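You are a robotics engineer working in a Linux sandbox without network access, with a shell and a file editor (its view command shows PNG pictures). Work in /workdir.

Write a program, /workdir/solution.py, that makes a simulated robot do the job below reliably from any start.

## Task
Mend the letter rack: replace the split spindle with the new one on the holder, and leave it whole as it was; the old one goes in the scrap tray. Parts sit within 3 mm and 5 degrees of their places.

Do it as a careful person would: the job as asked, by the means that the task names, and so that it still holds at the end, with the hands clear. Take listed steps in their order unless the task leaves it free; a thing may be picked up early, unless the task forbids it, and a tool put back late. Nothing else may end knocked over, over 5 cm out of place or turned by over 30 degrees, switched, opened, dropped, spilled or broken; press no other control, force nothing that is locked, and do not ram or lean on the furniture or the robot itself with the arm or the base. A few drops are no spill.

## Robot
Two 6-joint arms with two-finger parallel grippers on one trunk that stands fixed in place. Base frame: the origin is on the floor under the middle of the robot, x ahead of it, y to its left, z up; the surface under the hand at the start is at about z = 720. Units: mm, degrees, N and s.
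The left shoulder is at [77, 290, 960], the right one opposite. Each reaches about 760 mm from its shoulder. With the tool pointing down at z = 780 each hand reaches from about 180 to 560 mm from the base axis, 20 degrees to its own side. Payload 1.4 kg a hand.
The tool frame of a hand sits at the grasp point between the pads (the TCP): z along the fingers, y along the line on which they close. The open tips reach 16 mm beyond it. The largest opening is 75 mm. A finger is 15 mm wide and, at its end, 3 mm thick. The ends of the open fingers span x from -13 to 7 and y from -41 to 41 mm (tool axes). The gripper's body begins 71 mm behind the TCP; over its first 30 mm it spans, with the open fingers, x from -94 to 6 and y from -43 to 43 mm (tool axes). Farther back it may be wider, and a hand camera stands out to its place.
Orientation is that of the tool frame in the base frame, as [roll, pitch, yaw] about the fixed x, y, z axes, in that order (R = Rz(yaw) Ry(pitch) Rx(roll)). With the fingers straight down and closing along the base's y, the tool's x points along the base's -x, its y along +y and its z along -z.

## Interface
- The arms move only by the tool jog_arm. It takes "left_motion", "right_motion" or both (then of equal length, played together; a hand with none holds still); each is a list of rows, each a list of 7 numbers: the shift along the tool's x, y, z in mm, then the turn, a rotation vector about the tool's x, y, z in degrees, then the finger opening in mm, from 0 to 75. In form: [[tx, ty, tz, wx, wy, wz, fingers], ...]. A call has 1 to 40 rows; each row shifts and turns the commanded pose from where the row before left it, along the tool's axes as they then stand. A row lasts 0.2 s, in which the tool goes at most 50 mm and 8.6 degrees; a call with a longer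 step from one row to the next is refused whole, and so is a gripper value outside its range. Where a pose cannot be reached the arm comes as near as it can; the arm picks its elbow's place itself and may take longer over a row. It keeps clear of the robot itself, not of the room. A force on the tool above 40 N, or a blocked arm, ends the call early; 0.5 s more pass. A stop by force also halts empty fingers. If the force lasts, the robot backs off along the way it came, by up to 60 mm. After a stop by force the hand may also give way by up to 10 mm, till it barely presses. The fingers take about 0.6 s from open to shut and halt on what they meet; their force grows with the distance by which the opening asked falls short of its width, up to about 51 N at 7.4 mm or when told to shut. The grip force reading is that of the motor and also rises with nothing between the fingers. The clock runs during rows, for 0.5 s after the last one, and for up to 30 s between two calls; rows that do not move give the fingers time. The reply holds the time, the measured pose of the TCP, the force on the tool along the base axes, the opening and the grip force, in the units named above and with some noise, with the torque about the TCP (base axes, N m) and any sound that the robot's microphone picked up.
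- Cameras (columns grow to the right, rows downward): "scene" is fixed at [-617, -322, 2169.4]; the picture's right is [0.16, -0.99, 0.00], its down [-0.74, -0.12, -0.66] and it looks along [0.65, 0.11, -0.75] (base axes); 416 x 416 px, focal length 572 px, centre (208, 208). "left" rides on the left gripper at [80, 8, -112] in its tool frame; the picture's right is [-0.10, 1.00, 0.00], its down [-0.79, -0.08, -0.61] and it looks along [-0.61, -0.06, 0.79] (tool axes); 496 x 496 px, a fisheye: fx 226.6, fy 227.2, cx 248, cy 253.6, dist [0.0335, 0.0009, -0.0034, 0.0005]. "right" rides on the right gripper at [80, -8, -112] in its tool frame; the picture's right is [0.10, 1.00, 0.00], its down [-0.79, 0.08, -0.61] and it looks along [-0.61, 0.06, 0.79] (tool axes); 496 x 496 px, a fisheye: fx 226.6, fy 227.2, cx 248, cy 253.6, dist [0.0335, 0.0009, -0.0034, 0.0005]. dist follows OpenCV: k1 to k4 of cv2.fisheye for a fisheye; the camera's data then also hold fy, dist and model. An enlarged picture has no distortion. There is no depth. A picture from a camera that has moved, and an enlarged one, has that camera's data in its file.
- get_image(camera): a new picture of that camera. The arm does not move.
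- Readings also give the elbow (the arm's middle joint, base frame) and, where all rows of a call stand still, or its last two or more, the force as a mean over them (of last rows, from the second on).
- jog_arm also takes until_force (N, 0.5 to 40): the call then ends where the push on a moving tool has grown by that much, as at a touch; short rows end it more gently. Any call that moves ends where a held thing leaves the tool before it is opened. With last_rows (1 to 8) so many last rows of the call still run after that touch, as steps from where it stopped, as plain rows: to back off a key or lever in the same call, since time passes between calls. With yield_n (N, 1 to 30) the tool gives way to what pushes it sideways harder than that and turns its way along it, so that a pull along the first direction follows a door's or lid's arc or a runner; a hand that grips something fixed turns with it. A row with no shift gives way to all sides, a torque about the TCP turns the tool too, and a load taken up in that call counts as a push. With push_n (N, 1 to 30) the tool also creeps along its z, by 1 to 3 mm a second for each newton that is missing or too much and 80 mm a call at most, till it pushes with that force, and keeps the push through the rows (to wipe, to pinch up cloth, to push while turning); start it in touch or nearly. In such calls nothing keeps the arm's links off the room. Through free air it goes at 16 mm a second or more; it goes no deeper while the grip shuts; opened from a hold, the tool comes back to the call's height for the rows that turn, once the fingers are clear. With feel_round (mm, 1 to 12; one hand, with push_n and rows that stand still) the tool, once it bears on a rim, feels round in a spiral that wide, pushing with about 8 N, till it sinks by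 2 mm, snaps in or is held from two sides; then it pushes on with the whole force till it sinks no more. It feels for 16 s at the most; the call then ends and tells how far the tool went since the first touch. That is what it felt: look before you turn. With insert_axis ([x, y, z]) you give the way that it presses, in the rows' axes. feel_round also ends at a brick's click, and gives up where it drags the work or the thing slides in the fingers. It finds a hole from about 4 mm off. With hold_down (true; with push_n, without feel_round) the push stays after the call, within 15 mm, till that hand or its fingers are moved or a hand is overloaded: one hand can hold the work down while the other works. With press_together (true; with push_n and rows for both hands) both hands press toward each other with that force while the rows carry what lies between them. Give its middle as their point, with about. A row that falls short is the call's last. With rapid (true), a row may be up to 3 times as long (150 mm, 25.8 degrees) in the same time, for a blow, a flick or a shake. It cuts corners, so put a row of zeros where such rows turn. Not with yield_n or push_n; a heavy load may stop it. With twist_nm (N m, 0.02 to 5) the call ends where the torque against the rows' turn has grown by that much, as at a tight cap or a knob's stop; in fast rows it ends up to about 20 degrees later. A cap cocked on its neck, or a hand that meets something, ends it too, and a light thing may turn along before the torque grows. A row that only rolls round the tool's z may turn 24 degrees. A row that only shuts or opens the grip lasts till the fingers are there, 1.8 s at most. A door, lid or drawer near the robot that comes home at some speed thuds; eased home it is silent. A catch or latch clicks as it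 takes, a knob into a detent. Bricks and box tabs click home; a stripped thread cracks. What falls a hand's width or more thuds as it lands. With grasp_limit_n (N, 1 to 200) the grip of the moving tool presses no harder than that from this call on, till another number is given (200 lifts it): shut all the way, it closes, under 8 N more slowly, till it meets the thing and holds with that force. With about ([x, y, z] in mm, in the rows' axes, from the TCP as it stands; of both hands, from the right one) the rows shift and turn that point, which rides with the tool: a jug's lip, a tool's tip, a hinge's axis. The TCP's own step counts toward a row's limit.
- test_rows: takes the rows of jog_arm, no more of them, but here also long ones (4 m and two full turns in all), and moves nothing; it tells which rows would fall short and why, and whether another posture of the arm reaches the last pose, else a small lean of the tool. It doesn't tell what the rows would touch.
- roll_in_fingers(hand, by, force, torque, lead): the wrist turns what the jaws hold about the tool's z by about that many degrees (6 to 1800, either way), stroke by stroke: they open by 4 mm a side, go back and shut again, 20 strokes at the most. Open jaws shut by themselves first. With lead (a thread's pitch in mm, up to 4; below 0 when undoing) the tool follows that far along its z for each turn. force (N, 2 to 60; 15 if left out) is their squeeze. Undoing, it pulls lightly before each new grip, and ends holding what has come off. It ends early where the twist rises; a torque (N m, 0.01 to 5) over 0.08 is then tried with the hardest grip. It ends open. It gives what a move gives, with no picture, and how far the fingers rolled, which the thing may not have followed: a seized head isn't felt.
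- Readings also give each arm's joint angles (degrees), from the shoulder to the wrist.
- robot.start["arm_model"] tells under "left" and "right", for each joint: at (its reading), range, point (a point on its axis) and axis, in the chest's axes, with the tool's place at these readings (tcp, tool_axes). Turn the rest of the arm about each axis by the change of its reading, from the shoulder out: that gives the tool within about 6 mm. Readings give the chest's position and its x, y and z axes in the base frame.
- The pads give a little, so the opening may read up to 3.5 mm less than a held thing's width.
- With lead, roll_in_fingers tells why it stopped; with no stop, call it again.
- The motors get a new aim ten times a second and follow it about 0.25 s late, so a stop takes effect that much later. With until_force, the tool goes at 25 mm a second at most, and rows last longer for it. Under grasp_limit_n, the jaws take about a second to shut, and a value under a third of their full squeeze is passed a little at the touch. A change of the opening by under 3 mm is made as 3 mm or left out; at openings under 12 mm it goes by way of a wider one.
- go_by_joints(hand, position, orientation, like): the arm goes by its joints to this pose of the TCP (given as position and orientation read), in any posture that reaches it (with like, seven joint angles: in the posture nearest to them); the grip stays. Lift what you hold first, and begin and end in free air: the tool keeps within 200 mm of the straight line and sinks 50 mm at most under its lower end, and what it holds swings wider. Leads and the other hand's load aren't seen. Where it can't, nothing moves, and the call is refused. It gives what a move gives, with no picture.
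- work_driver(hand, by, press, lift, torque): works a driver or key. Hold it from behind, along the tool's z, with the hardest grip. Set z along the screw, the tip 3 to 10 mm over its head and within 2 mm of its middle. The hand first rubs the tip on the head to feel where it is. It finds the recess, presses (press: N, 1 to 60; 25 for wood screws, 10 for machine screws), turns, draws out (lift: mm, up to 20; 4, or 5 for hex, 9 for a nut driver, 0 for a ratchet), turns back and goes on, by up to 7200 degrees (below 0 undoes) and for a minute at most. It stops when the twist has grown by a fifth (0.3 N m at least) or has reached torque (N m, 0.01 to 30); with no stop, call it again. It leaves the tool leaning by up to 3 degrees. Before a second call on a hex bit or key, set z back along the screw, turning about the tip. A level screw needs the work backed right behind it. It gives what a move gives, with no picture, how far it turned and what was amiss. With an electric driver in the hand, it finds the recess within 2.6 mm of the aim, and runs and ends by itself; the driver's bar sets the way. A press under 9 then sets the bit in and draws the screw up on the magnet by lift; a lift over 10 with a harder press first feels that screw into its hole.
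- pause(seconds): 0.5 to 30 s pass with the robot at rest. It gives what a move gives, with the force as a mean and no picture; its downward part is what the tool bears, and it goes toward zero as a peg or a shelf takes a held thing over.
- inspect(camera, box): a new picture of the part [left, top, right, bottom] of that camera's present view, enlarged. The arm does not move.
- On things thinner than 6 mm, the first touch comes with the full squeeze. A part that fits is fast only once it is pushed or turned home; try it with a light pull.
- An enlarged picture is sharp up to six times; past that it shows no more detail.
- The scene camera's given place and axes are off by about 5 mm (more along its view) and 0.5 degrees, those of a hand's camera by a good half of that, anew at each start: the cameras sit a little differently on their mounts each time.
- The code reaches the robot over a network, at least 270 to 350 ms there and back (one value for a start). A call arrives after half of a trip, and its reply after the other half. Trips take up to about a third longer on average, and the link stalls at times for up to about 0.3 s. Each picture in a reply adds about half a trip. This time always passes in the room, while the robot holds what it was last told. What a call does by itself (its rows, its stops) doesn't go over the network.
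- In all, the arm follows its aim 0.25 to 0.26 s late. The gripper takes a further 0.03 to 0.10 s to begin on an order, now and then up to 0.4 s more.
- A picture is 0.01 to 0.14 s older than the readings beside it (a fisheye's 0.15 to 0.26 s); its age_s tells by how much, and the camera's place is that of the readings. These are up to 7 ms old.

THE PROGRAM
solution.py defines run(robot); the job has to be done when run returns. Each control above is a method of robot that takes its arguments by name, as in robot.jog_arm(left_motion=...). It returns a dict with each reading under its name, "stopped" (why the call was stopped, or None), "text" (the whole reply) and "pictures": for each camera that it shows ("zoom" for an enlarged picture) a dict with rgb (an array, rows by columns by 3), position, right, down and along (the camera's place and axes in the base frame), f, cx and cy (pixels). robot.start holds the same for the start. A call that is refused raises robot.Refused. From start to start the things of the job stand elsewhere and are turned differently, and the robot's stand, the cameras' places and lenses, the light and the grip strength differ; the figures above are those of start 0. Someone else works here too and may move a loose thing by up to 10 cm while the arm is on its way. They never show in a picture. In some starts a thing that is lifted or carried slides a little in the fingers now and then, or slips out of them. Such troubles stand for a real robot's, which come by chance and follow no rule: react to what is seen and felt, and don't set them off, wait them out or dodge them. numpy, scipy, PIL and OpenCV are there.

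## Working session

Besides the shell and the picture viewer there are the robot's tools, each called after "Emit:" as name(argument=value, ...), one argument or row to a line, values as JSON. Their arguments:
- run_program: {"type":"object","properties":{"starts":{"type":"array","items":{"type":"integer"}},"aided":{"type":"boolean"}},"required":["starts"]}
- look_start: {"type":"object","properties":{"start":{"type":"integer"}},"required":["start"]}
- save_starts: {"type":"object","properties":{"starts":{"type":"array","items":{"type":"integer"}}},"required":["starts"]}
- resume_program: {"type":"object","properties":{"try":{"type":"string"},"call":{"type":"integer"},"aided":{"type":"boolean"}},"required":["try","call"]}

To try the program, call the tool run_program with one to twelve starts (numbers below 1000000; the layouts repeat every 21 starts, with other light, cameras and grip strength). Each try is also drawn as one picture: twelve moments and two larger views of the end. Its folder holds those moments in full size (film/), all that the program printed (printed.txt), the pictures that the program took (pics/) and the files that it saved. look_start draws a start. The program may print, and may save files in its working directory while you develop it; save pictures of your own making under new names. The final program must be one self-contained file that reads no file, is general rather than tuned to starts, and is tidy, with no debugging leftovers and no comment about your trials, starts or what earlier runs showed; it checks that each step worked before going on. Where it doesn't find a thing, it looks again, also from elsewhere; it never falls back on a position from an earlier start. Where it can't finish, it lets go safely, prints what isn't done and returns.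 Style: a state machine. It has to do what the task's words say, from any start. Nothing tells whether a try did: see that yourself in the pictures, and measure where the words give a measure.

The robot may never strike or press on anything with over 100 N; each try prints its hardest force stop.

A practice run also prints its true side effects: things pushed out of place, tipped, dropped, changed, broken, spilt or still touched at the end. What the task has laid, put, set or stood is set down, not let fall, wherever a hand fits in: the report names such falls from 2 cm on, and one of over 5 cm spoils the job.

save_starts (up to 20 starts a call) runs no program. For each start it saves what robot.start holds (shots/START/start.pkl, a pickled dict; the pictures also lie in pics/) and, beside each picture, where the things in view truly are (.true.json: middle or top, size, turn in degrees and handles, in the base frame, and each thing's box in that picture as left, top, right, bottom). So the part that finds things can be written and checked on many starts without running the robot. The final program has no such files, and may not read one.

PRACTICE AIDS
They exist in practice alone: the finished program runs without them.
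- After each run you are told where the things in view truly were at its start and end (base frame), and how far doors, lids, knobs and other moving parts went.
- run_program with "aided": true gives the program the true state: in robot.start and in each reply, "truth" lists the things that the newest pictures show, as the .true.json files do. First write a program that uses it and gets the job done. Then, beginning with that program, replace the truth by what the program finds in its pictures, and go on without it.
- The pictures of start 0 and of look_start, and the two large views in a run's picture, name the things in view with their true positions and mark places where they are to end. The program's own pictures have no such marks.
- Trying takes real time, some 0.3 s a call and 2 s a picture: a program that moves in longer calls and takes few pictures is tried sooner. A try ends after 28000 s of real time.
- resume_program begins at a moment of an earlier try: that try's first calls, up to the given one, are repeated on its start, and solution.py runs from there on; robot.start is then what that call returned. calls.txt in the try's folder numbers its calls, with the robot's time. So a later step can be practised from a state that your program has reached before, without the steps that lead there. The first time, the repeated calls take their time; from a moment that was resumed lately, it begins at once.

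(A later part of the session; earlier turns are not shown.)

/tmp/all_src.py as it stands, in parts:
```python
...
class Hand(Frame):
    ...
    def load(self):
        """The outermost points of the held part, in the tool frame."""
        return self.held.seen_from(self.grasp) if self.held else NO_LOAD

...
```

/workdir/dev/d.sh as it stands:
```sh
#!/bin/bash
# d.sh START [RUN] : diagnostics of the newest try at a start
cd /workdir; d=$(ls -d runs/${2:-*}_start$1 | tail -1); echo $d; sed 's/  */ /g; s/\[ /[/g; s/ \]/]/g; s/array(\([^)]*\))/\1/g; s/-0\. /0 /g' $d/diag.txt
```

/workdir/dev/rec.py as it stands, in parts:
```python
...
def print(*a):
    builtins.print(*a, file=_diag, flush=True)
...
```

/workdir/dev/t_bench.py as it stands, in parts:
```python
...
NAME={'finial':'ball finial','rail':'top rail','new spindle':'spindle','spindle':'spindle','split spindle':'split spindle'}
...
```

View /workdir/runs/030_start67/film.png

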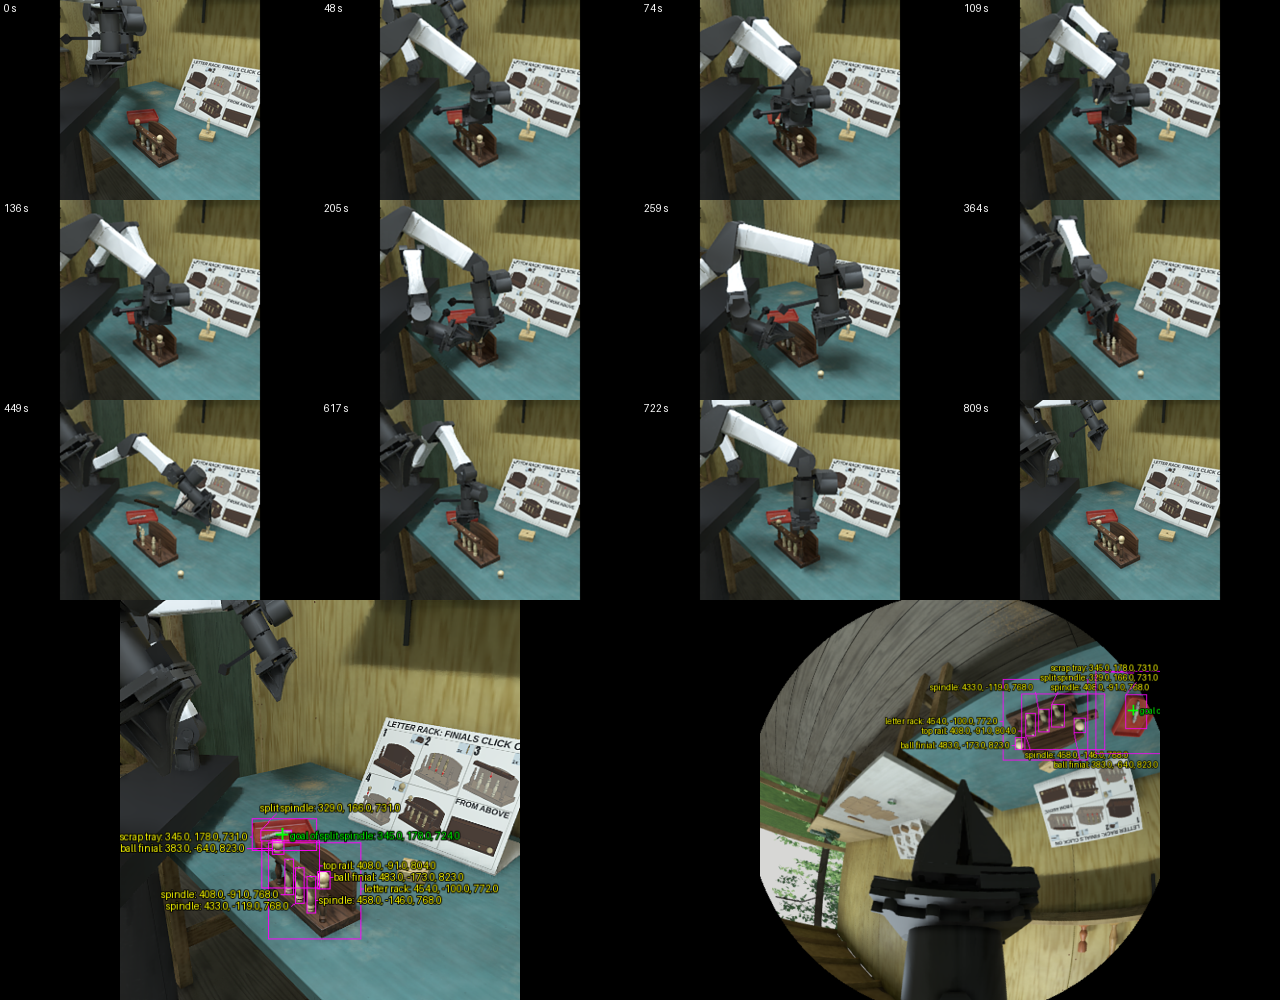

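```bash
cd /workdir; bash dev/d.sh 67 030 | sed -n '/LIFT_RAIL/,/^SCRAP/p;/FIT_RAIL/,$p' | cut -c1-260
```

```text
LIFT_RAIL rail
 transfer rail ('l t30 az-47 q6 2 room23', 'grasp', [-7.5, 0. , 19.6], 30)
 #157 travel r t30 az0 q6 -5 room22 [300. -320. 1060.] off [1.7 0.4 -2.8]
 #159 travel l t30 az-47 q6 2 room20 [418. -105. 872.] off [-0.6 -0.1 -3.]
 #161 look l d[-5.4 2.5 3.] e[-1.2 1.3 -1. 4. -0.5 -1.1] rac0.7 hol0.9 new0.8 rai0.9
 #164 look lz d[-0.2 -0.1 0.] e[-1.1 1.4 -1.3 4.3 -0.3 -1.1] rac0.4 hol0.9 new0.8 rai1.0 fin0.9
 #166 settle 2 [0.2 0.2 23.1] [0.2 0.1 0.2]
 #170 settle 3 [-0.5 0.4 -0.4] [0. -0.1 0.2]
 #183 lift None gap 18.9 0:1.0/0.1/1 2:0.9/0.2/-1 3:0.6/0.4/-3 5:0.6/0.4/-5 8:0.4/0.6/-5 11:0.9/0.5/-6 15:0.8/0.3/-5 17:0.7/0.3/-8 22:0.7/0.2/-5 23:1.4/0.4/-8 28:0.8/0.4/-6 31:0.3/0.3/-7
 #185 look lz d[0.4 0.4 -0.6] e[-1.3 1.4 -1.1 4.2 -0.5 -1.] rac0.7 hol0.9 new0.8 rai0.7 fin0.4 held 160/212 grip [-0.8 -0.1 0.4] [0 0 -0.]
PARK rail
 #187 travel l t30 az-30 q6 -51 room39 [318. 379. 874.] off [-2.5 -0.3 -0.9]
 #188 look l d[2.8 0.2 3.6] e[-1.3 1.1 -1.6 4.3 -0.9 -0.7] rac0.6 tra0.7 rai0.8 fin0.8 spl0.6 spi0.6 spi0.3 held 99/115 grip [-0.8 -0.3 0.7] [0. 0.1 0.]
 #191 look lz d[-0.1 0.9 1.5] e[-1.4 0.7 -1.7 4.8 -0.8 -0.9] rac0.6 tra0.9 rai0.8 fin0.5 spl0.7 spi0.7 spi0.6 held 236/277 grip [-1. -0.2 0.7] [0 -0.1 -0.1]
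 #194 settle 3 [0.2 0.2 38.7] [-0.2 0.1 -0.1]
 #212 lower -0.2 gap 18.9 37:1.1/0.2/1 35:1.3/0.2/3 33:1.7/0.2/3 30:0.2/0.2/3 27:0.6/0.2/3 24:0.2/0.2/2 22:0.9/0.2/2 19:0.1/0.3/2 16:1.4/0.2/2 13:1.3/0.3/1 10:1.8/0.5/0 7:0.5/0.3/1 6:1.1/0.3/2 3:1.3/0.3/1 0:0.7/0.3/2 0:1.3/0.3/4 0:0.9/0.3/6 -0:0.5/0.0/9
 #218 look lz d[-0.6 -1. -1.9] e[-1.4 1.2 -1.7 4.5 -0.9 -0.7] rac0.5 tra0.8 rai0.8 fin0.7 spl0.4 spi0.6 spi0.6
SCRAP split spindle
FIT_RAIL rail
 transfer rail ('l t30 az-30 q6 -50 room27', 'grasp', [-7.5, 0. , 19.6], 30)
 #333 travel l t30 az-30 q6 -50 room39 [320. 376. 872.] off [1.4 0.6 -0.]
 #335 look l d[2.8 1.2 1.6] e[-1.5 1.3 -1.3 3.9 -1.1 -0.8] rac0.6 tra0.7 new0.6 rai0.9 fin0.8 spl0.7 spi0.4 spi0.6
 #338 look lz d[-2.7 -3.6 2.1] e[-1. 0.2 -0.7 4.4 -1. -1.2] rac0.3 tra0.6 new0.5 rai0.9(16) spl0.4 spi0.6 spi0.3
 #341 settle 3 [0.4 0. 24.8] [0.2 -0.3 0.1]
 #343 settle 1 [-0.3 0.3 0.7] [0.1 -0.2 0.1]
 #347 lift None gap 18.7 1:0.8/0.2/-3 4:2.6/0.6/-3 7:0.6/0.0/-3
 #349 look lz d[0.6 5.2 0.6] e[-1.8 0.3 -1.2 4.7 -0.8 -0.9] rac0.6 tra0.8 new0.7 rai0.6 fin0.4 spl0.6 spi0.7 spi0.4 held 208/342 grip [14.4 -0.3 -9.] [-0.4 0.2 0.]
 #351 travel l t30 az-47 q6 2 room15 [433. -118. 875.] off [-0.8 1.1 1.9]
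 #352 look l d[-2.6 -1.3 -6.7] e[-1.5 1. -1. 4.5 -0.7 -0.9] rac0.7 hol0.8 rai0.5 held 55/103 grip [14.8 -0.3 -9.4] [-0.4 0.8 0.1]
 #355 look lz d[-1.1 -2.2 -2.4] e[-1.2 1.3 -1. 4.1 -0.4 -0.9] rac0.6 hol0.9 rai0.5 fin0.7 held 87/184 grip [14.6 -0.3 -9.4] [-0.4 0.5 0.]
 #358 settle 3 [-0.1 0. 30.8] [0.1 -0.1 -0.]
 #367 lower 20.9 gap 18.7 30:0.6/0.2/-1 26:0.8/0.1/-3 25:0.6/0.2/-1 25:0.7/0.4/1 24:1.2/0.6/3 22:0.6/0.4/3 22:0.7/0.4/6 22:0.7/0.5/8 -1:1.0/0.0/10
 #368 push l 4 moved [-6.1 5.6 -15.2] F [-0.5 0. 0.6]
 #375 lower -0.1 gap 18.7 3:7.8/1.9/-2 3:6.4/1.6/0 1:1.2/0.5/1 0:0.9/0.4/3 -0:0.3/0.4/5 -0:3.9/0.4/8
 #380 look lz d[-0.3 1.9 -0.4] e[-1.2 1.1 -0.7 4.2 -0.4 -1.2] rac0.7 hol0.9 rai0.6 fin0.4
FIT_FINIAL finial
 transfer finial ('l t0 az75 q6 51 room34', 'grasp', [-1.3, -2.2, 23.6], 0)
 #382 travel l t0 az75 q6 51 room27 [350. 52. 875.] off [0.4 -1.4 -0.9]
 #383 look l d[3.6 -2.7 0.2] e[-1.3 1.2 -1. 3.5 -0.6 -0.9] rac0.8 tra0.7 rai0.4 fin0.6 spl0.4
 #386 look lz d[0.8 0.7 1.3] e[-1.4 0.9 -0.8 3.5 -0.4 -0.9] rac0.6 tra0.8 rai0.5 fin0.9 spl0.4
 #390 settle 4 [0.1 0.1 25.4] [0. 0. 0.2]
 #393 settle 2 [0.3 -0.3 0.4] [-0.1 -0.2 0.2]
 #398 lift None gap 19.3 1:0.7/0.1/-1 2:2.8/0.3/-3 4:3.3/0.8/-4 9:0.7/0.4/-2
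 #400 look lz d[1.2 1.1 -1.1] e[-1.6 1.1 -0.9 3.3 -0.4 -1.] rac0.5 tra0.8 rai0.6 fin0.9 spl0.5 held 115/126 grip [0.9 -0.1 0.5] [-0.2 -0.2 -0.]
 #402 travel l t1 az-31 q6 86 room12 [378. -62. 879.] off [1.1 2. 3.4]
 #403 look l d[-1.8 -1.3 -0.2] e[-1.4 1.1 -0.9 3.4 -0.4 -0.6] rac0.9 tra0.8 new0.5 rai0.4 fin0.6 fin0.7 spl0.6 spi0.4 spi0.6 held 23/33 grip [0.9 -0.2 0.8] [0.2 -1.2 -0.]
 #406 look lz d[-0.3 -0.4 -0.6] e[-1.3 1.2 -0.9 3.4 -0.3 -0.6] rac0.9 tra0.7 new0.6 rai0.3 fin0.9 fin0.7 spl0.7 spi0.8 spi0.8 held 122/127 grip [0.9 0 0.4] [0. 0.3 -0.1]
 #408 settle 2 [-0.1 0 23.8] [-0.1 0.4 -0.1]
 #421 lower 0.3 gap 19.3 23:0.6/0.4/2 17:1.0/0.3/-1 15:1.1/0.4/-1 14:0.8/0.3/1 13:0.9/0.3/2 11:1.1/0.3/2 7:0.3/0.3/1 6:0.3/0.3/3 4:0.4/0.3/3 1:0.1/0.3/3 1:0.5/0.4/5 1:0.4/0.3/7 -0:0.3/0.2/9
 #422 push l 7 moved [-0.5 0.5 -0.9] F [-0.4 0.5 7.5]
 #423 push l 10 moved [-0.3 1. -1.7] F [0.1 0. 8.]
 #424 push l 12 moved [-0.7 0.9 -2.2] F [0.7 -0.4 11.4]
 #425 push l 14 moved [-1.7 0.4 -2.8] F [-2.9 2.4 11.2]
 #426 push l 17 moved [-1.8 0.1 -2.5] F [0.1 1.2 12.2]
 #427 ['heard: snap']
 #427 push l 20 moved [-0.4 1.5 -3.8] F [-0.9 1. 12.2]
 #432 look lz d[0.5 0.2 -0.5] e[-1.4 1.3 -0.9 3.4 -0.4 -0.7] rac0.9 tra0.8 new0.5 rai0.3 fin1.0 fin0.7 spl0.6 spi0.9 spi0.6
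FIT_FINIAL finial
 transfer finial ('r t0 az135 q6 95 room18', 'grasp', [0. , 2.5, 23.6], 0)
 #434 travel l t30 az0 q6 -5 room22 [300. 320. 1060.] off [-1.4 0.4 -1.9]
 #435 travel r t0 az135 q6 95 room10 [548. -222. 875.] off [-0.7 -1.2 1.3]
 #437 look r d[0 0.1 3.8] e[0.8 -0.5 0.1 0.3 0.3 -1.9] rac0.8 new0.4 rai0.6 fin0.8 spi0.5
 #440 look rz d[-0.9 -1.3 -1.8] e[0.6 -0.3 0.2 0.3 0.1 -1.8] rac0.7 new0.4 rai0.2 fin0.9 spi0.5
 #443 settle 3 [0.1 -0.7 18.6] [0 0.1 -0.3]
 #451 settle 7 [0 0.3 -0.5] [0.1 0.2 -0.2]
 #455 lift None gap 19.5 0:1.6/0.3/-5 2:2.2/0.6/-7 8:0.9/0.2/-5
 #457 look rz d[-0.2 0.1 -0.9] e[0.6 -0.2 0.2 0.3 0.1 -1.8] rac0.7 rai0.1 fin0.8 spi0.5 held 113/129 grip [-0.7 0.4 -0.7] [0 0.4 0.]
 #459 travel r t0 az-107 q6 89 room22 [479. -165. 878.] off [-2.4 -0.8 -3.]
 #460 look r d[0.4 -0.6 0.8] e[0.5 -0.3 0.1 0.3 0.2 -1.7] rac1.0 hol0.8 rai0.6 fin0.9 fin0.8 held 27/30 grip [-0.6 0.3 -0.3] [0.1 -0.9 0.]
 #463 look rz d[-0.6 1.7 0.6] e[0.8 -0.4 0.2 0.3 0.2 -1.9] rac1.0 hol0.9 rai0.4 fin0.8 fin0.8 held 104/130 grip [-0.8 0.4 -0.3] [0.1 0. 0.]
 #466 settle 3 [0.3 0.5 26.8] [0.3 0.2 0.1]
 #479 lower 1.2 gap 19.5 26:0.9/0.3/4 24:1.1/0.3/4 19:1.0/0.5/2 18:0.5/0.3/3 15:0.4/0.3/3 12:1.5/0.3/2 8:0.8/0.4/1 6:0.8/0.4/1 4:0.6/0.4/2 2:0.7/0.3/2 2:0.6/0.3/4 1:1.0/0.3/7 -0:0.3/0.0/9
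 #480 push r 7 moved [-0.4 0.1 -0.6] F [0.5 -0.6 5.7]
 #481 push r 10 moved [-0.3 -0.2 -1.1] F [-0.3 0.2 8.1]
 #482 push r 12 moved [-0.1 -0.7 -1.6] F [0.2 -0.7 12.3]
 #483 push r 14 moved [-0.1 -1.7 -2.] F [1.3 1.2 13.8]
 #484 ['heard: snap']
 #484 push r 17 moved [-1. -0.8 -3.] F [-2.3 0.1 13.2]
 #489 look rz d[0.6 -0.1 -0.5] e[0.9 -0.4 0.2 0.1 0.5 -1.8] rac1.0 hol0.8 rai0.4 fin0.8 fin0.6
CHECK 
 #491 travel r t30 az0 q6 -5 room22 [300. -320. 1060.] off [1.2 0.4 0.8]
 #492 travel l t0 az0 q6 -77 room29 [295. 138. 908.] off [-0.6 -1.4 0.8]
 #494 look l d[-0.2 1.9 2.] e[-1.4 1. -1.1 3.9 0 -0.5] rac0.6 hol0.8 tra0.9 new0.6 rai0.6 fin0.7 fin0.6 spi0.7 spi0.5
 #496 locate l split spindle ('0.87', 206, [287.5, 145.4, 731.9], -55, 90)
 #496 recover split spindle ([322. , 169.2, 731.2], 'in rack', [-281.7, 115.5, 11.2], 'lean 90', '', 'tray') 1s
 #497 travel l t30 az0 q6 -5 room22 [300. 320. 1060.] off [0.8 -1.1 -1.4]
 #498 travel r t0 az0 q6 92 room26 [343. -244. 909.] off [-0.3 1.2 1.7]
 #501 look rz d[0. -0.3 1.4] e[0.5 -0.6 0.2 0.2 0.1 -1.8] rac0.9 hol0.9 new0.5 rai0.2 fin0.6 fin0.6 spi0.7 spi0.6
 #503 travel r t0 az0 q6 -81 room15 [425. -64. 909.] off [-0.5 -0.6 -1.3]
 #505 look rz d[2. -0.5 -2.7] e[0.6 -0.2 0.3 -0.2 0.8 -1.8] rac0.9 hol0.9 tra0.8 rai0.7 fin0.6 fin0.3
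 #506 travel r t30 az0 q6 -5 room22 [300. -320. 1060.] off [0.2 0.2 -0.4]
The letter rack is mended.
calls 506 cpu 102 clock 808.8
```

```bash
cd /workdir; bash dev/d.sh 88 030 | sed -n '/LIFT_RAIL/,/^SCRAP/p;/FIT_RAIL/,/FIT_FIN/p' | cut -c1-230 | grep -v 'lift None\|push\|settle'; cat dev/tr.py
```

```text
LIFT_RAIL rail
 transfer rail ('l t30 az-48 q6 1 room23', 'grasp', [-7.5, 0. , 19.6], 30)
 #173 travel r t30 az0 q6 -5 room22 [300. -320. 1060.] off [2.2 0.7 0.6]
 #175 travel l t30 az-48 q6 1 room19 [420. -105. 872.] off [-0.1 0 -3.2]
 #177 look l d[-2.3 0.7 3.2] e[-1.2 1.4 -1.3 4. -0.2 -0.9] rac0.6 hol0.9 new0.9 rai0.9
 #180 look lz d[-0.4 -0.2 0.1] e[-1.1 1.4 -1.4 4.2 -0.1 -1.] rac0.6 hol0.9 new0.8 rai1.0 fin0.9
 #197 look lz d[1.6 0.4 -0.8] e[-1.3 1.6 -1.4 3.9 -0.4 -0.9] rac0.7 hol0.9 new0.8 rai0.6 fin0.5 held 136/231 grip [-0.2 -0.3 0.1] [-0.1 0.1 0.]
PARK rail
 #199 travel l t30 az-31 q6 -51 room39 [318. 379. 874.] off [-2.3 0.1 0.]
 #200 look l d[1.7 -0.8 3.6] e[-1.5 1.1 -1.7 4.2 -1.1 -0.6] rac0.5 tra0.8 rai0.9 fin0.8 spl0.6 spi0.5 spi0.5 held 114/128 grip [-0.1 -0.5 0.3] [0 0.2 0.1]
 #203 look lz d[-0.1 1. 1.7] e[-1.7 0.7 -1.8 4.6 -1.1 -0.9] rac0.6 tra0.8 rai0.9 fin0.6 spl0.6 spi0.6 spi0.5 held 275/308 grip [-0.2 -0.4 0.2] [-0.1 0.1 0.1]
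 #222 lower 0.1 gap 19.2 37:0.6/0.4/2 35:1.4/0.3/2 32:1.3/0.3/2 30:0.9/0.3/3 28:0.8/0.4/3 25:0.5/0.3/3 22:0.6/0.3/2 19:0.9/0.5/2 17:0.5/0.3/2 14:0.8/0.5/2 12:0.5/0.4/2 9:1.1/0.4/2 6:1.8/0.3/1 2:2.0/0.3/-0 0:1.1/0.3/1 0:0.9/0.4/4 -
 #228 look lz d[-0.6 -0.6 -2.3] e[-1.7 1.3 -1.8 4.3 -1.2 -0.7] rac0.5 tra0.8 rai0.9 fin0.6 spl0.6 spi0.6 spi0.5
SCRAP split spindle
FIT_RAIL rail
 transfer rail ('l t30 az-30 q6 -49 room26', 'grasp', [-7.5, 0. , 19.6], 30)
 #341 travel l t30 az-30 q6 -49 room38 [320. 374. 872.] off [0.4 -1.4 -2.5]
 #343 look l d[1.5 -1.9 1.5] e[-1.5 1.7 -1.7 3.9 -1.2 -0.6] rac0.6 tra0.7 new0.5 rai0.9 fin0.8 spl0.6 spi0.5 spi0.6
 #346 look lz d[1.6 -0.3 1.] e[-1.6 1.5 -1.7 3.6 -1.5 -0.5] rac0.7 tra0.9 new0.6 rai1.0 spl0.7 spi0.5 spi0.5
 #357 look lz d[-0.3 0.2 0.1] e[-1.6 1.5 -1.7 3.7 -1.5 -0.5] rac0.5 tra0.8 new0.6 rai0.8 fin0.6 spl0.6 spi0.5 spi0.7 held 247/305 grip [0.1 0.4 1.7] [-0.1 -0.3 -0.2]
 #359 travel l t30 az-47 q6 2 room19 [420. -106. 875.] off [0. 1.7 1.9]
 #360 look l d[1. 2.9 -1.5] e[-1.6 1.5 -1.5 3.8 -0.5 -0.6] rac0.7 hol0.9 rai0.6 held 60/100 grip [0.5 0.4 1.4] [0 0 -0.2]
 #364 locate l rack ('0.60', 106, [431.3, -112.4, 720.], -48, 0)
 #364 look lz d[0.5 1.5 0.8] e[-1.8 1.3 -1.4 4. -0.7 -0.7] rac0.4(4) hol0.4 rai0.5 fin0.5 held 170/308 grip [0. 0.5 1.7] [0.1 -0.3 -0.4]
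 #380 lower 22.2 gap 19.2 36:0.3/0.2/2 35:1.0/0.2/4 32:0.7/0.2/3 30:0.6/0.2/3 28:0.7/0.2/3 25:0.3/0.3/4 23:0.5/0.2/4 23:2.0/0.4/6 23:2.2/0.6/9 -0:0.2/0.0/11
 #388 lower 22.2 gap 19.2 23:2.7/0.9/4 23:2.2/0.6/6 22:2.8/0.9/8 22:2.7/0.8/11 22:2.7/0.9/13 0:0.2/0.0/16
 #396 look lz d[0.1 -0.6 -0.7] e[-1.8 1.4 -1.4 3.8 -0.8 -0.5] rac0.7 hol0.9 rai0.6 held 128/217 grip [0 0.5 1.8] [0.1 0.4 -0.4]
 #407 lower 21.4 gap 19.2 25:0.3/0.1/1 25:1.9/0.5/3 23:0.8/0.4/3 22:1.2/0.5/5 22:0.6/0.4/7 21:0.9/0.5/9
 #415 lower 21.2 gap 19.2 22:1.7/0.6/4 22:1.7/0.5/6 22:2.0/0.5/8 22:2.6/0.7/12 22:2.2/0.7/13 -0:0.4/0.1/15
 #423 look lz d[-1.1 -1.2 0.2] e[-1.5 1.4 -1.4 3.8 -0.5 -0.6] rac0.6 hol0.9 rai0.6 fin0.3 held 126/221 grip [-0.2 0.4 2.] [0. 0.8 -0.3]
 #437 lower 21.8 gap 19.2 24:1.0/0.3/-1 23:1.6/0.4/0 22:2.3/0.7/2 22:1.3/0.8/5 22:0.9/0.6/8 -1:1.2/0.1/9
 #445 lower 21.4 gap 19.2 22:0.7/0.6/3 22:1.1/0.7/6 22:1.3/0.5/8 22:1.4/0.6/11 22:1.6/0.6/13 -1:0.1/0.0/15
 #455 look lz d[0.8 0.2 -0.9] e[-1.5 1.5 -1.4 3.6 -0.4 -0.6] rac0.5 hol0.9 rai0.5 fin0.2 held 119/219 grip [-0.1 0.4 1.9] [-0.1 1. -0.2]
 #467 lower 20.9 gap 19.2 28:0.6/0.3/-3 25:1.2/0.4/-3 26:0.4/0.4/-0 26:2.1/0.7/3 22:0.6/0.4/1 22:0.3/0.4/3 21:0.6/0.5/5 -0:0.1/0.0/7
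 #475 lower 20.2 gap 19.2 21:1.7/0.4/4 21:1.6/0.5/6 22:1.8/0.9/9 21:1.6/0.9/11 21:1.6/0.9/13 -0:1.0/0.2/15
 #485 look lz d[-0.2 0.1 -0.1] e[-1.5 1.5 -1.3 3.6 -0.3 -0.6] rac0.5 hol0.9 rai0.5 fin0.4 held 118/222 grip [-0.3 0.4 2.] [0 1.5 -0.2]
 #496 lower 21.6 gap 19.2 27:0.5/0.2/-4 27:1.0/0.2/-2 24:1.1/0.1/-2 23:1.1/0.2/-0 21:1.2/0.4/0 21:1.5/0.5/3 22:1.6/1.0/6
 #504 lower 20.5 gap 19.2 21:1.9/1.0/3 22:2.8/0.7/7 21:3.1/0.7/9 21:3.3/0.8/11 21:3.7/1.1/14 -1:0.2/0.0/16
 #513 look lz d[0.2 0.3 0.3] e[-1.6 1.4 -1.3 3.6 -0.3 -0.5] rac0.5 hol0.9 rai0.5 fin0.5 held 116/215 grip [-0.3 0.4 1.9] [-0.1 2.2 -0.2]
 #524 lower 21.2 gap 19.2 27:2.3/0.4/-1 23:0.3/0.2/-2 22:0.2/0.3/-1 22:0.6/0.5/2 21:1.3/0.6/4 21:1.6/0.4/6 0:0.8/0.1/9
 #533 lower 20.7 gap 19.2 22:4.2/0.7/4 22:3.8/1.0/7 23:4.0/1.0/9 22:1.4/0.6/11 22:1.6/0.8/13 -1:1.0/0.1/15 0:0.1/0.0/17
 #543 look lz d[-0.5 -2. -1.] e[-1.3 1.6 -1.3 3.3 -0.1 -0.4] rac0.7 hol0.9 rai0.6 fin0.6(3) held 122/216 grip [-0.4 0.4 1.9] [-0.2 2.6 -0.2]
 #552 lower 19.4 gap 19.2 23:0.5/0.4/-5 22:1.0/0.2/-3 21:0.6/0.3/-2 20:0.5/0.3/-0 20:0.7/0.7/2 -0:0.1/0.0/4
 trouble: the rail stops 19 mm from its seat
FIT_RAIL rail
 #556 travel l t33 az-47 q6 1 room21 [423. -107. 875.] off [0.7 0. 0.6]
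 #557 look l d[-0.1 -0.3 1.1] e[-1.3 1.5 -1.4 3.4 -0.2 -0.5] rac0.7 hol0.9 rai0.5 spi0.7 held 57/105 grip [-0.4 0.3 2.3] [0. 2.5 -0.2]
 #560 look lz d[0.3 1. -0.3] e[-1.4 1.5 -1.5 3.6 -0.3 -0.5] rac0.8 hol0.9 rai0.6 fin0.7 spi0.5 held 135/229 grip [-0.4 0.4 1.9] [-0.2 2.5 -0.2]
 #571 lower 19.9 gap 19.2 36:0.3/0.3/2 34:0.8/0.1/3 31:0.2/0.2/3 29:0.3/0.2/3 27:0.7/0.1/4 24:0.6/0.1/3 21:1.0/0.1/2 20:1.0/0.2/4 20:1.0/0.1/7 -0:1.0/0.1/9
 #580 lower -0.3 gap 19.2 9:4.0/1.0/1 6:3.1/0.7/1 3:2.7/0.6/-0 1:1.8/0.5/1 1:0.9/0.4/3 0:1.1/0.2/5 -1:0.6/0.2/7
 #585 look lz d[0.1 1.4 -1.1] e[-1.6 1.6 -1.5 3.8 -0.4 -0.7] rac0.6 hol0.8 rai0.8 fin0.8
FIT_FINIAL finial
"tr.py RUN START NAME.. : when things truly moved"
import pickle,glob,sys,numpy as np
d=sorted(glob.glob('/workdir/runs/%s_start%s'%(sys.argv[1],sys.argv[2])))[-1]
st,L,sn=pickle.load(open(d+'/log.pkl','rb'));last={}
for n,(name,kw,r) in enumerate(L,1):
    for t in r.get('truth') or []:
        if t['name'] in sys.argv[3:]:
            v=(*t.get('centre',t.get('top')),t['yaw'],t.get('tilt',0))
            if t['name'] not in last or np.abs(np.subtract(v,last[t['name']])).max()>=1.5:print('#%d'%n,name,t['name'],v);last[t['name']]=v
```

```bash
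cd /workdir/dev; python3 tr.py 030 67 "top rail" | head -30; cat t_rv.py; python3 t_rv.py 67 030 335 338 349 355
```

```text
#1 jog_arm top rail (426.0, -114.0, 804.0, -48.0, 0)
#174 jog_arm top rail (427.0, -113.0, 807.0, -48.0, 0)
#176 jog_arm top rail (427.0, -113.0, 811.0, -48.0, 1)
#177 jog_arm top rail (427.0, -113.0, 814.0, -48.0, 0)
#178 jog_arm top rail (427.0, -113.0, 818.0, -48.0, 0)
#179 jog_arm top rail (427.0, -113.0, 820.0, -48.0, 0)
#180 jog_arm top rail (427.0, -113.0, 825.0, -48.0, 0)
#181 jog_arm top rail (427.0, -112.0, 827.0, -48.0, 0)
#182 jog_arm top rail (427.0, -113.0, 831.0, -48.0, 0)
#183 jog_arm top rail (428.0, -113.0, 834.0, -48.0, 0)
#186 jog_arm top rail (425.0, -110.0, 854.0, -48.0, 1)
#187 jog_arm top rail (335.0, 368.0, 861.0, -30.0, 0)
#189 jog_arm top rail (335.0, 370.0, 764.0, -30.0, 1)
#192 jog_arm top rail (333.0, 368.0, 763.0, -30.0, 0)
#194 jog_arm top rail (335.0, 368.0, 763.0, -31.0, 0)
#195 jog_arm top rail (335.0, 368.0, 761.0, -31.0, 0)
#196 jog_arm top rail (336.0, 368.0, 759.0, -31.0, 0)
#197 jog_arm top rail (337.0, 369.0, 757.0, -31.0, 0)
#198 jog_arm top rail (335.0, 368.0, 754.0, -31.0, 0)
#199 jog_arm top rail (336.0, 368.0, 752.0, -31.0, 0)
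#200 jog_arm top rail (335.0, 368.0, 749.0, -31.0, 0)
#201 jog_arm top rail (336.0, 368.0, 747.0, -31.0, 0)
#202 jog_arm top rail (335.0, 368.0, 744.0, -31.0, 0)
#203 jog_arm top rail (334.0, 367.0, 741.0, -31.0, 0)
#204 jog_arm top rail (334.0, 367.0, 738.0, -31.0, 0)
#205 jog_arm top rail (333.0, 367.0, 735.0, -31.0, 0)
#206 jog_arm top rail (335.0, 368.0, 732.0, -31.0, 0)
#208 jog_arm top rail (336.0, 368.0, 728.0, -31.0, 0)
#209 jog_arm top rail (336.0, 368.0, 726.0, -31.0, 0)
#336 jog_arm top rail (304.0, 411.0, 726.0, -31.0, 0)
from rl import *
start,run=int(sys.argv[1]),sys.argv[2];R=Replay(start,run);W=R.W;ims=[]
for n in map(int,sys.argv[3:]):
    h,wanted,pts=R.at(n+1,'look');f=W.look(h,wanted,pts)
    vs=[]
    for e in f.edges:
        if e.view not in vs:vs.append(e.view)
    print(n,shares(W,f))
    v=vs[-1];ims+= [cv2.resize(np.uint8(np.clip(v.rgb*1.6,0,255))[:,:,::-1],(750,750)),cv2.resize(overlay(v,f.edges,2),(750,750))]
cv2.imwrite('/workdir/view/a.png',mont(ims,2))
335 rac 54/87 tra 81/117 new 15/22 rai 108/116 fin 15/16 spl 33/45 spi 13/26 spi 12/17
338 rac 22/75 hol 1/6 tra 60/97 new 13/24 rai 283/328 fin 3/9 spl 25/54 spi 17/24 spi 7/20
349 rac 91/156 tra 263/344 new 29/38 rai 208/344 fin 9/21 spl 63/95 spi 41/51 spi 15/36
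355 rac 165/284 hol 47/49 rai 85/184 fin 16/18
```

View /workdir/view/a.png

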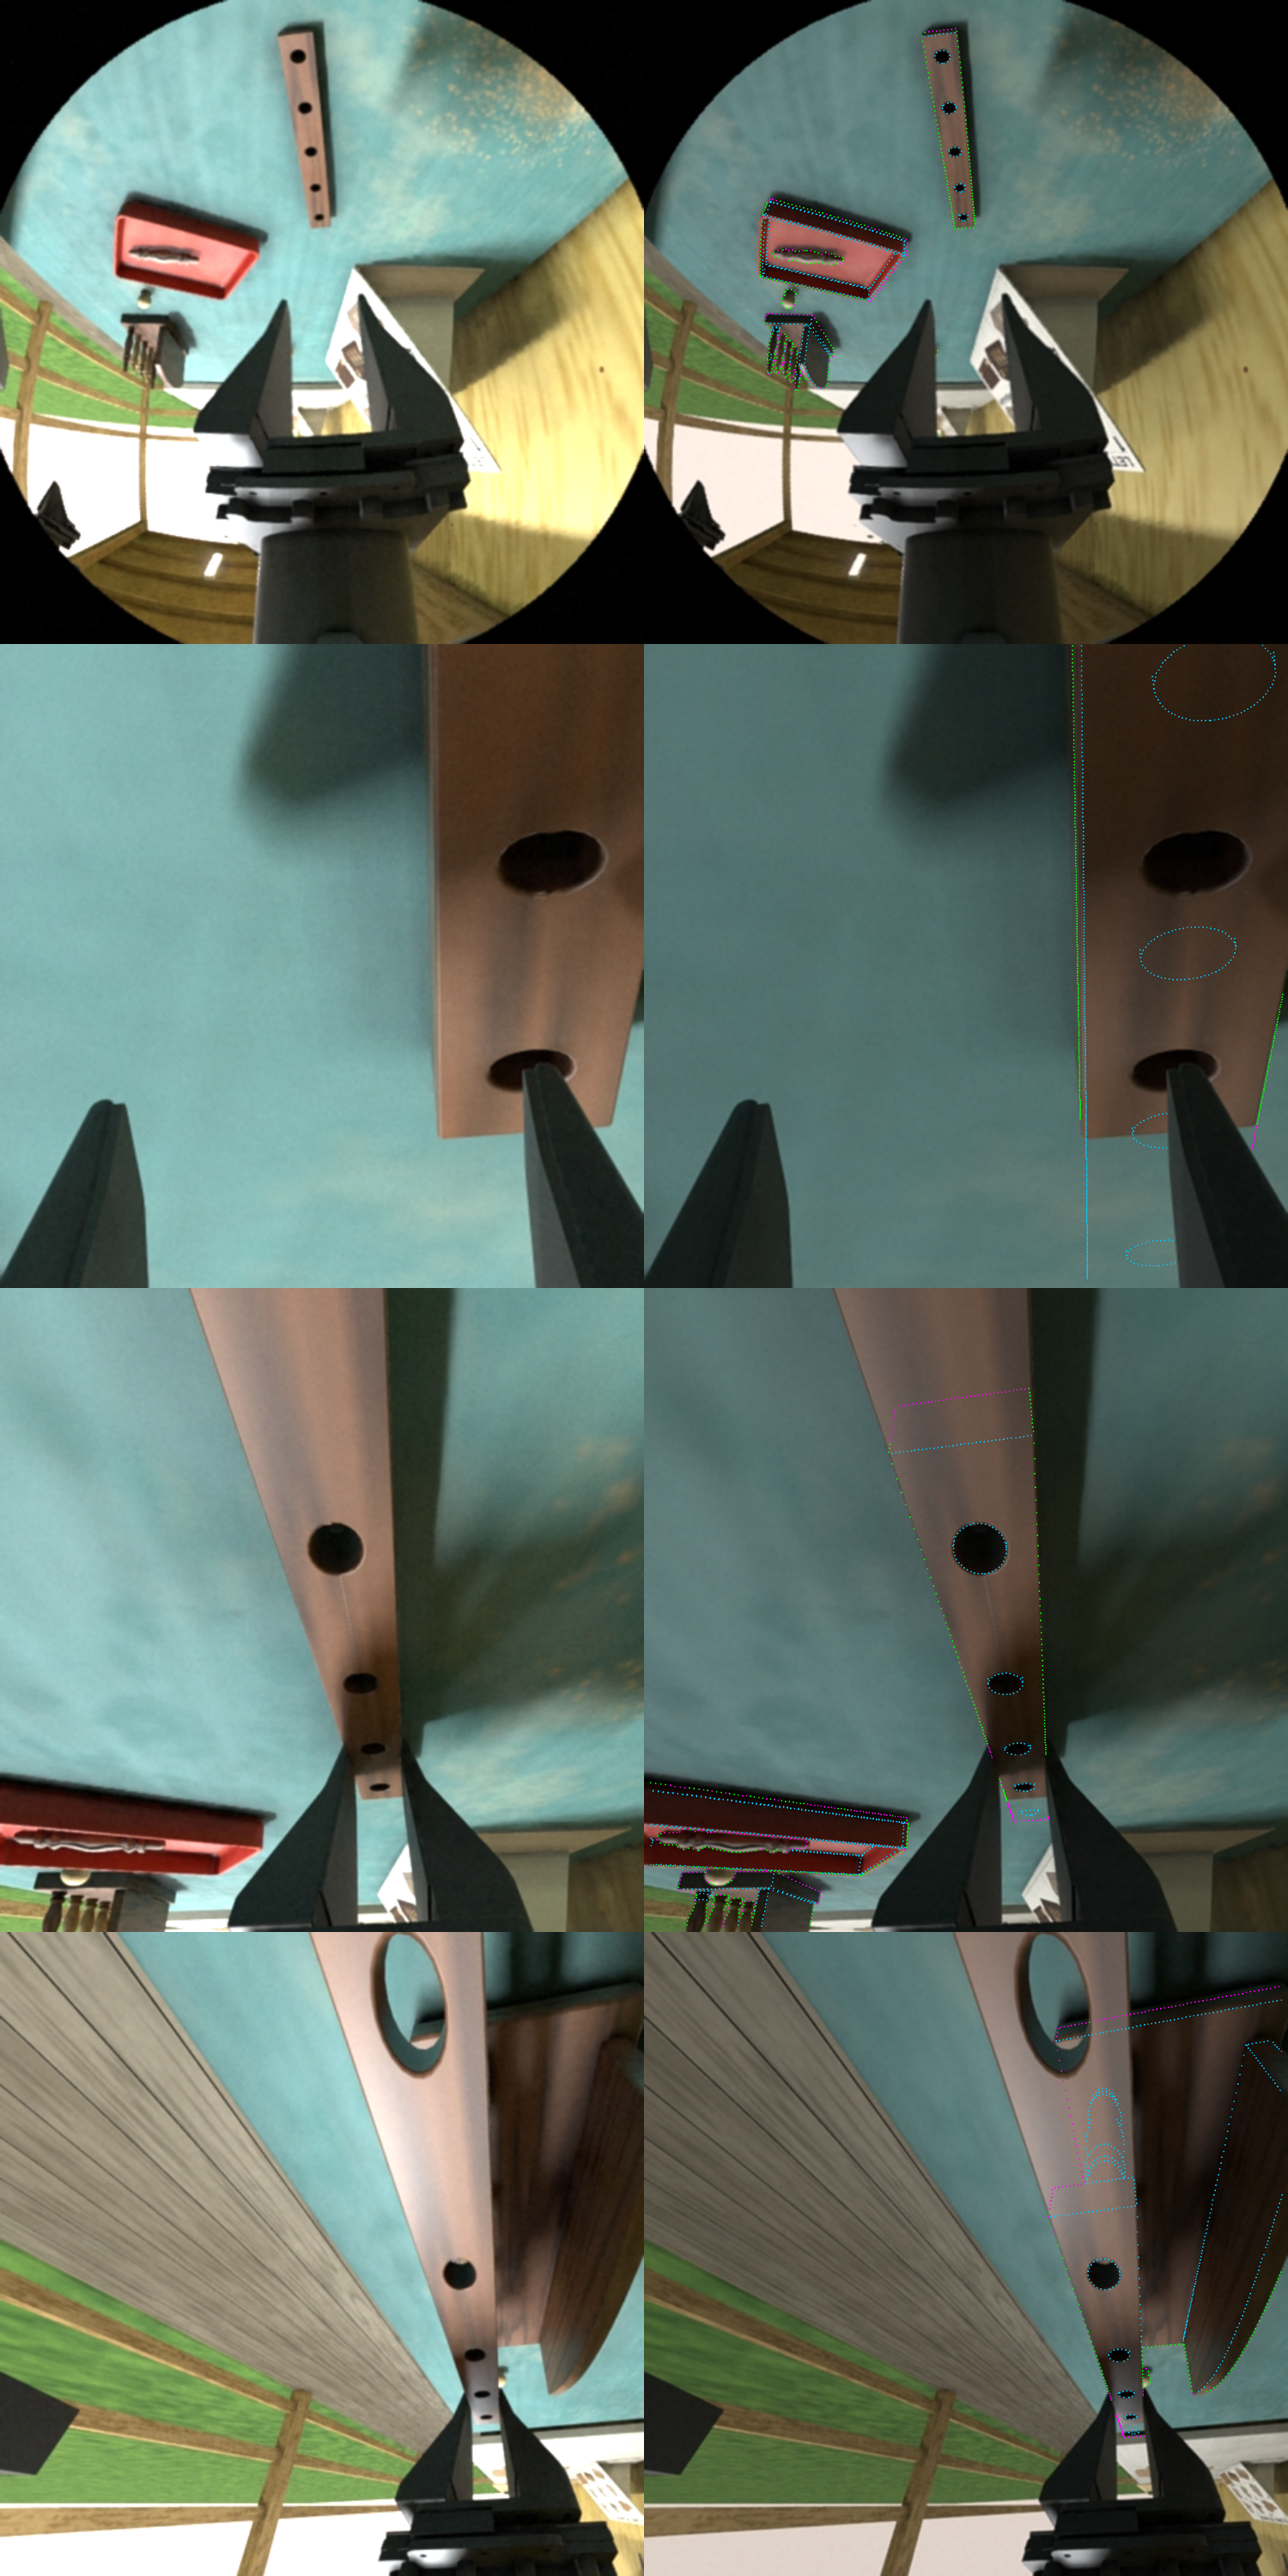

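```bash
cd /workdir; cat dev/t_bench.py; cat > dev/t_rel.py <<'EOF'
"t_rel.py RUN START NAME n0 n1: true place of a part in the rack's frame"
import pickle,glob,sys,numpy as np
d=sorted(glob.glob('/workdir/runs/%s_start%s'%(sys.argv[1],sys.argv[2])))[-1]
st,L,sn=pickle.load(open(d+'/log.pkl','rb'));rk=None;last=None;out=[]
for n,(name,kw,r) in enumerate(L,1):
    tr=r.get('truth') or []
    rk=next((t for t in tr if t['name']=='letter rack'),rk)
    if not int(sys.argv[4])<=n<=int(sys.argv[5]) or not rk:continue
    a=np.radians(rk['yaw']);R=np.array([[np.cos(a),np.sin(a),0],[-np.sin(a),np.cos(a),0],[0,0,1]])
    ts=[t for t in tr if t['name']==sys.argv[3]]
    if not ts:continue
    t=max(ts,key=lambda t:t['centre'][2]);v=(R@(np.array(t['centre'])-rk['centre'])+[0,28.25,52]).round()
    if last is None or np.abs(v-last).max()>=2 or name=='get_image':out.append('#%d%s %d,%d,%d y%d t%d'%(n,'L'*(name=='get_image'),*v,(t['yaw']-rk['yaw']+180)%360-180,t['tilt']));last=v
print(' | '.join(out))
EOF
python3 dev/t_rel.py 030 88 "top rail" 359 585; python3 dev/tr.py 030 88 "letter rack"
```

```text
"t_bench.py OUT [step] : replays looks of runs 027/028; shares and errors against the truth"
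from rl import *
import time
NAME={'finial':'ball finial','rail':'top rail','new spindle':'spindle','spindle':'spindle','split spindle':'split spindle'}
res={};step=int(sys.argv[2]) if sys.argv[2:] else 3
for run,starts in (('027',range(46,58)),('028',range(58,70))):
  for st in starts:
    R=Replay(st,run);W=R.W
    for sn in [x for x in R.snaps if x['kind']=='look' and x['n']<520][st%step::step]:
        try:h,wanted,pts=R.restore(sn)
        except Exception as e:continue
        t0=time.process_time();f=W.look(h,wanted,pts);tr=R.L[R.wide[h.name]-1][2]['truth']
        def err(t):
            c=[np.array(x['centre']) for x in tr if x['name']==NAME[t.name]]
            return min((t.middle-x for x in c),key=norm) if c else np.full(3,np.nan)
        rk=[x for x in tr if x['name']=='letter rack']
        re_=apply(W.rack.world,[0,28.25,52])-rk[0]['centre'] if rk else np.full(3,np.nan)
        res[st,sn['n']]=dict(zoom=pts is not None,sup={(t.name,i):tuple(map(int,f.support(t))) for i,t in enumerate(W.things)},
            wanted=[(t.name,W.things.index(t)) for t in wanted+[h.held]*bool(h.held)],
            hand=h.point-(wanted[0].point if wanted else 0),held=h.held and h.held.name,rel=h.held and W.rack in wanted and err(h.held)-re_,cpu=time.process_time()-t0)
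pickle.dump(res,open('/tmp/bench_%s.pkl'%sys.argv[1],'wb'))
#359 -1,3,140 y0 t1 | #360L -1,3,140 y0 t1 | #361 2,1,123 y0 t0 | #362L 3,0,120 y0 t0 | #366 7,-1,121 y0 t0 | #371 6,0,118 y0 t0 | #373 6,-1,114 y0 t0 | #374 6,-1,111 y0 t0 | #376 6,0,108 y0 t0 | #377 6,0,106 y0 t0 | #378 8,0,105 y0 t0 | #390 6,0,106 y-1 t1 | #392 3,0,107 y-1 t2 | #393 -1,1,108 y-1 t3 | #394 4,1,109 y0 t2 | #395L 4,1,108 y0 t2 | #398 4,0,106 y-1 t1 | #401 6,0,108 y-1 t1 | #404 6,0,105 y-1 t1 | #412 8,0,105 y-1 t1 | #417 6,0,105 y-1 t1 | #420 -1,-1,107 y-1 t2 | #421 2,-1,110 y-1 t2 | #422L 2,-1,110 y-1 t2 | #424 4,-1,107 y-1 t2 | #429 6,0,108 y-1 t1 | #432 6,0,106 y-1 t1 | #442 6,2,105 y-1 t0 | #450 2,2,107 y-1 t1 | #451 -1,2,106 y-1 t2 | #453 2,2,110 y-1 t1 | #454L 2,2,110 y-1 t1 | #457 6,2,114 y-1 t0 | #459 4,2,112 y-1 t1 | #461 3,2,109 y-1 t1 | #463 6,2,109 y-1 t0 | #464 4,2,105 y-1 t0 | #470 6,2,105 y-1 t0 | #478 4,1,107 y-1 t1 | #479 0,1,106 y-1 t2 | #481 1,1,108 y-1 t2 | #482 3,1,108 y-1 t2 | #484L 2,1,109 y-1 t2 | #486 6,1,112 y-1 t1 | #487 4,1,111 y-1 t1 | #491 5,-1,109 y-1 t0 | #492 4,0,107 y-1 t1 | #494 5,-1,105 y-1 t0 | #500 7,-1,105 y-1 t0 | #506 5,-1,106 y-1 t1 | #509 -1,1,107 y-1 t3 | #511 -1,1,109 y-1 t3 | #512L -1,1,109 y-1 t3 | #514 4,1,108 y-1 t2 | #517 7,0,110 y-1 t1 | #518 9,0,110 y-1 t0 | #519 6,0,106 y-1 t0 | #523 8,0,105 y-1 t0 | #530 6,0,105 y-1 t0 | #535 4,0,106 y-1 t1 | #537 0,1,107 y-1 t2 | #540 3,0,108 y-1 t2 | #542L 3,0,108 y-1 t1 | #545 1,0,109 y-1 t1 | #547 0,0,107 y-1 t1 | #549 1,1,105 y-1 t1 | #555 1,1,134 y-1 t0 | #556 3,0,142 y-1 t0 | #557L 3,0,142 y-1 t0 | #558 2,1,123 y0 t1 | #559L 2,1,123 y0 t1 | #562 1,1,119 y0 t1 | #564 1,1,115 y0 t1 | #565 1,1,113 y0 t1 | #566 1,1,111 y0 t1 | #567 1,1,107 y0 t1 | #568 1,1,104 y0 t1 | #572 -1,1,95 y0 t2 | #574 0,1,93 y0 t1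 | #575 0,0,90 y0 t1 | #576 0,0,86 y0 t1 | #579 1,1,84 y0 t0 | #584L 1,1,84 y0 t0
#1 jog_arm letter rack (447.0, -96.0, 772.0, -48.0, 0)
#245 jog_arm letter rack (447.0, -94.0, 772.0, -48.0, 0)
#572 jog_arm letter rack (445.0, -93.0, 772.0, -48.0, 0)
#577 jog_arm letter rack (446.0, -95.0, 772.0, -48.0, 0)
#579 jog_arm letter rack (448.0, -97.0, 772.0, -48.0, 0)
```

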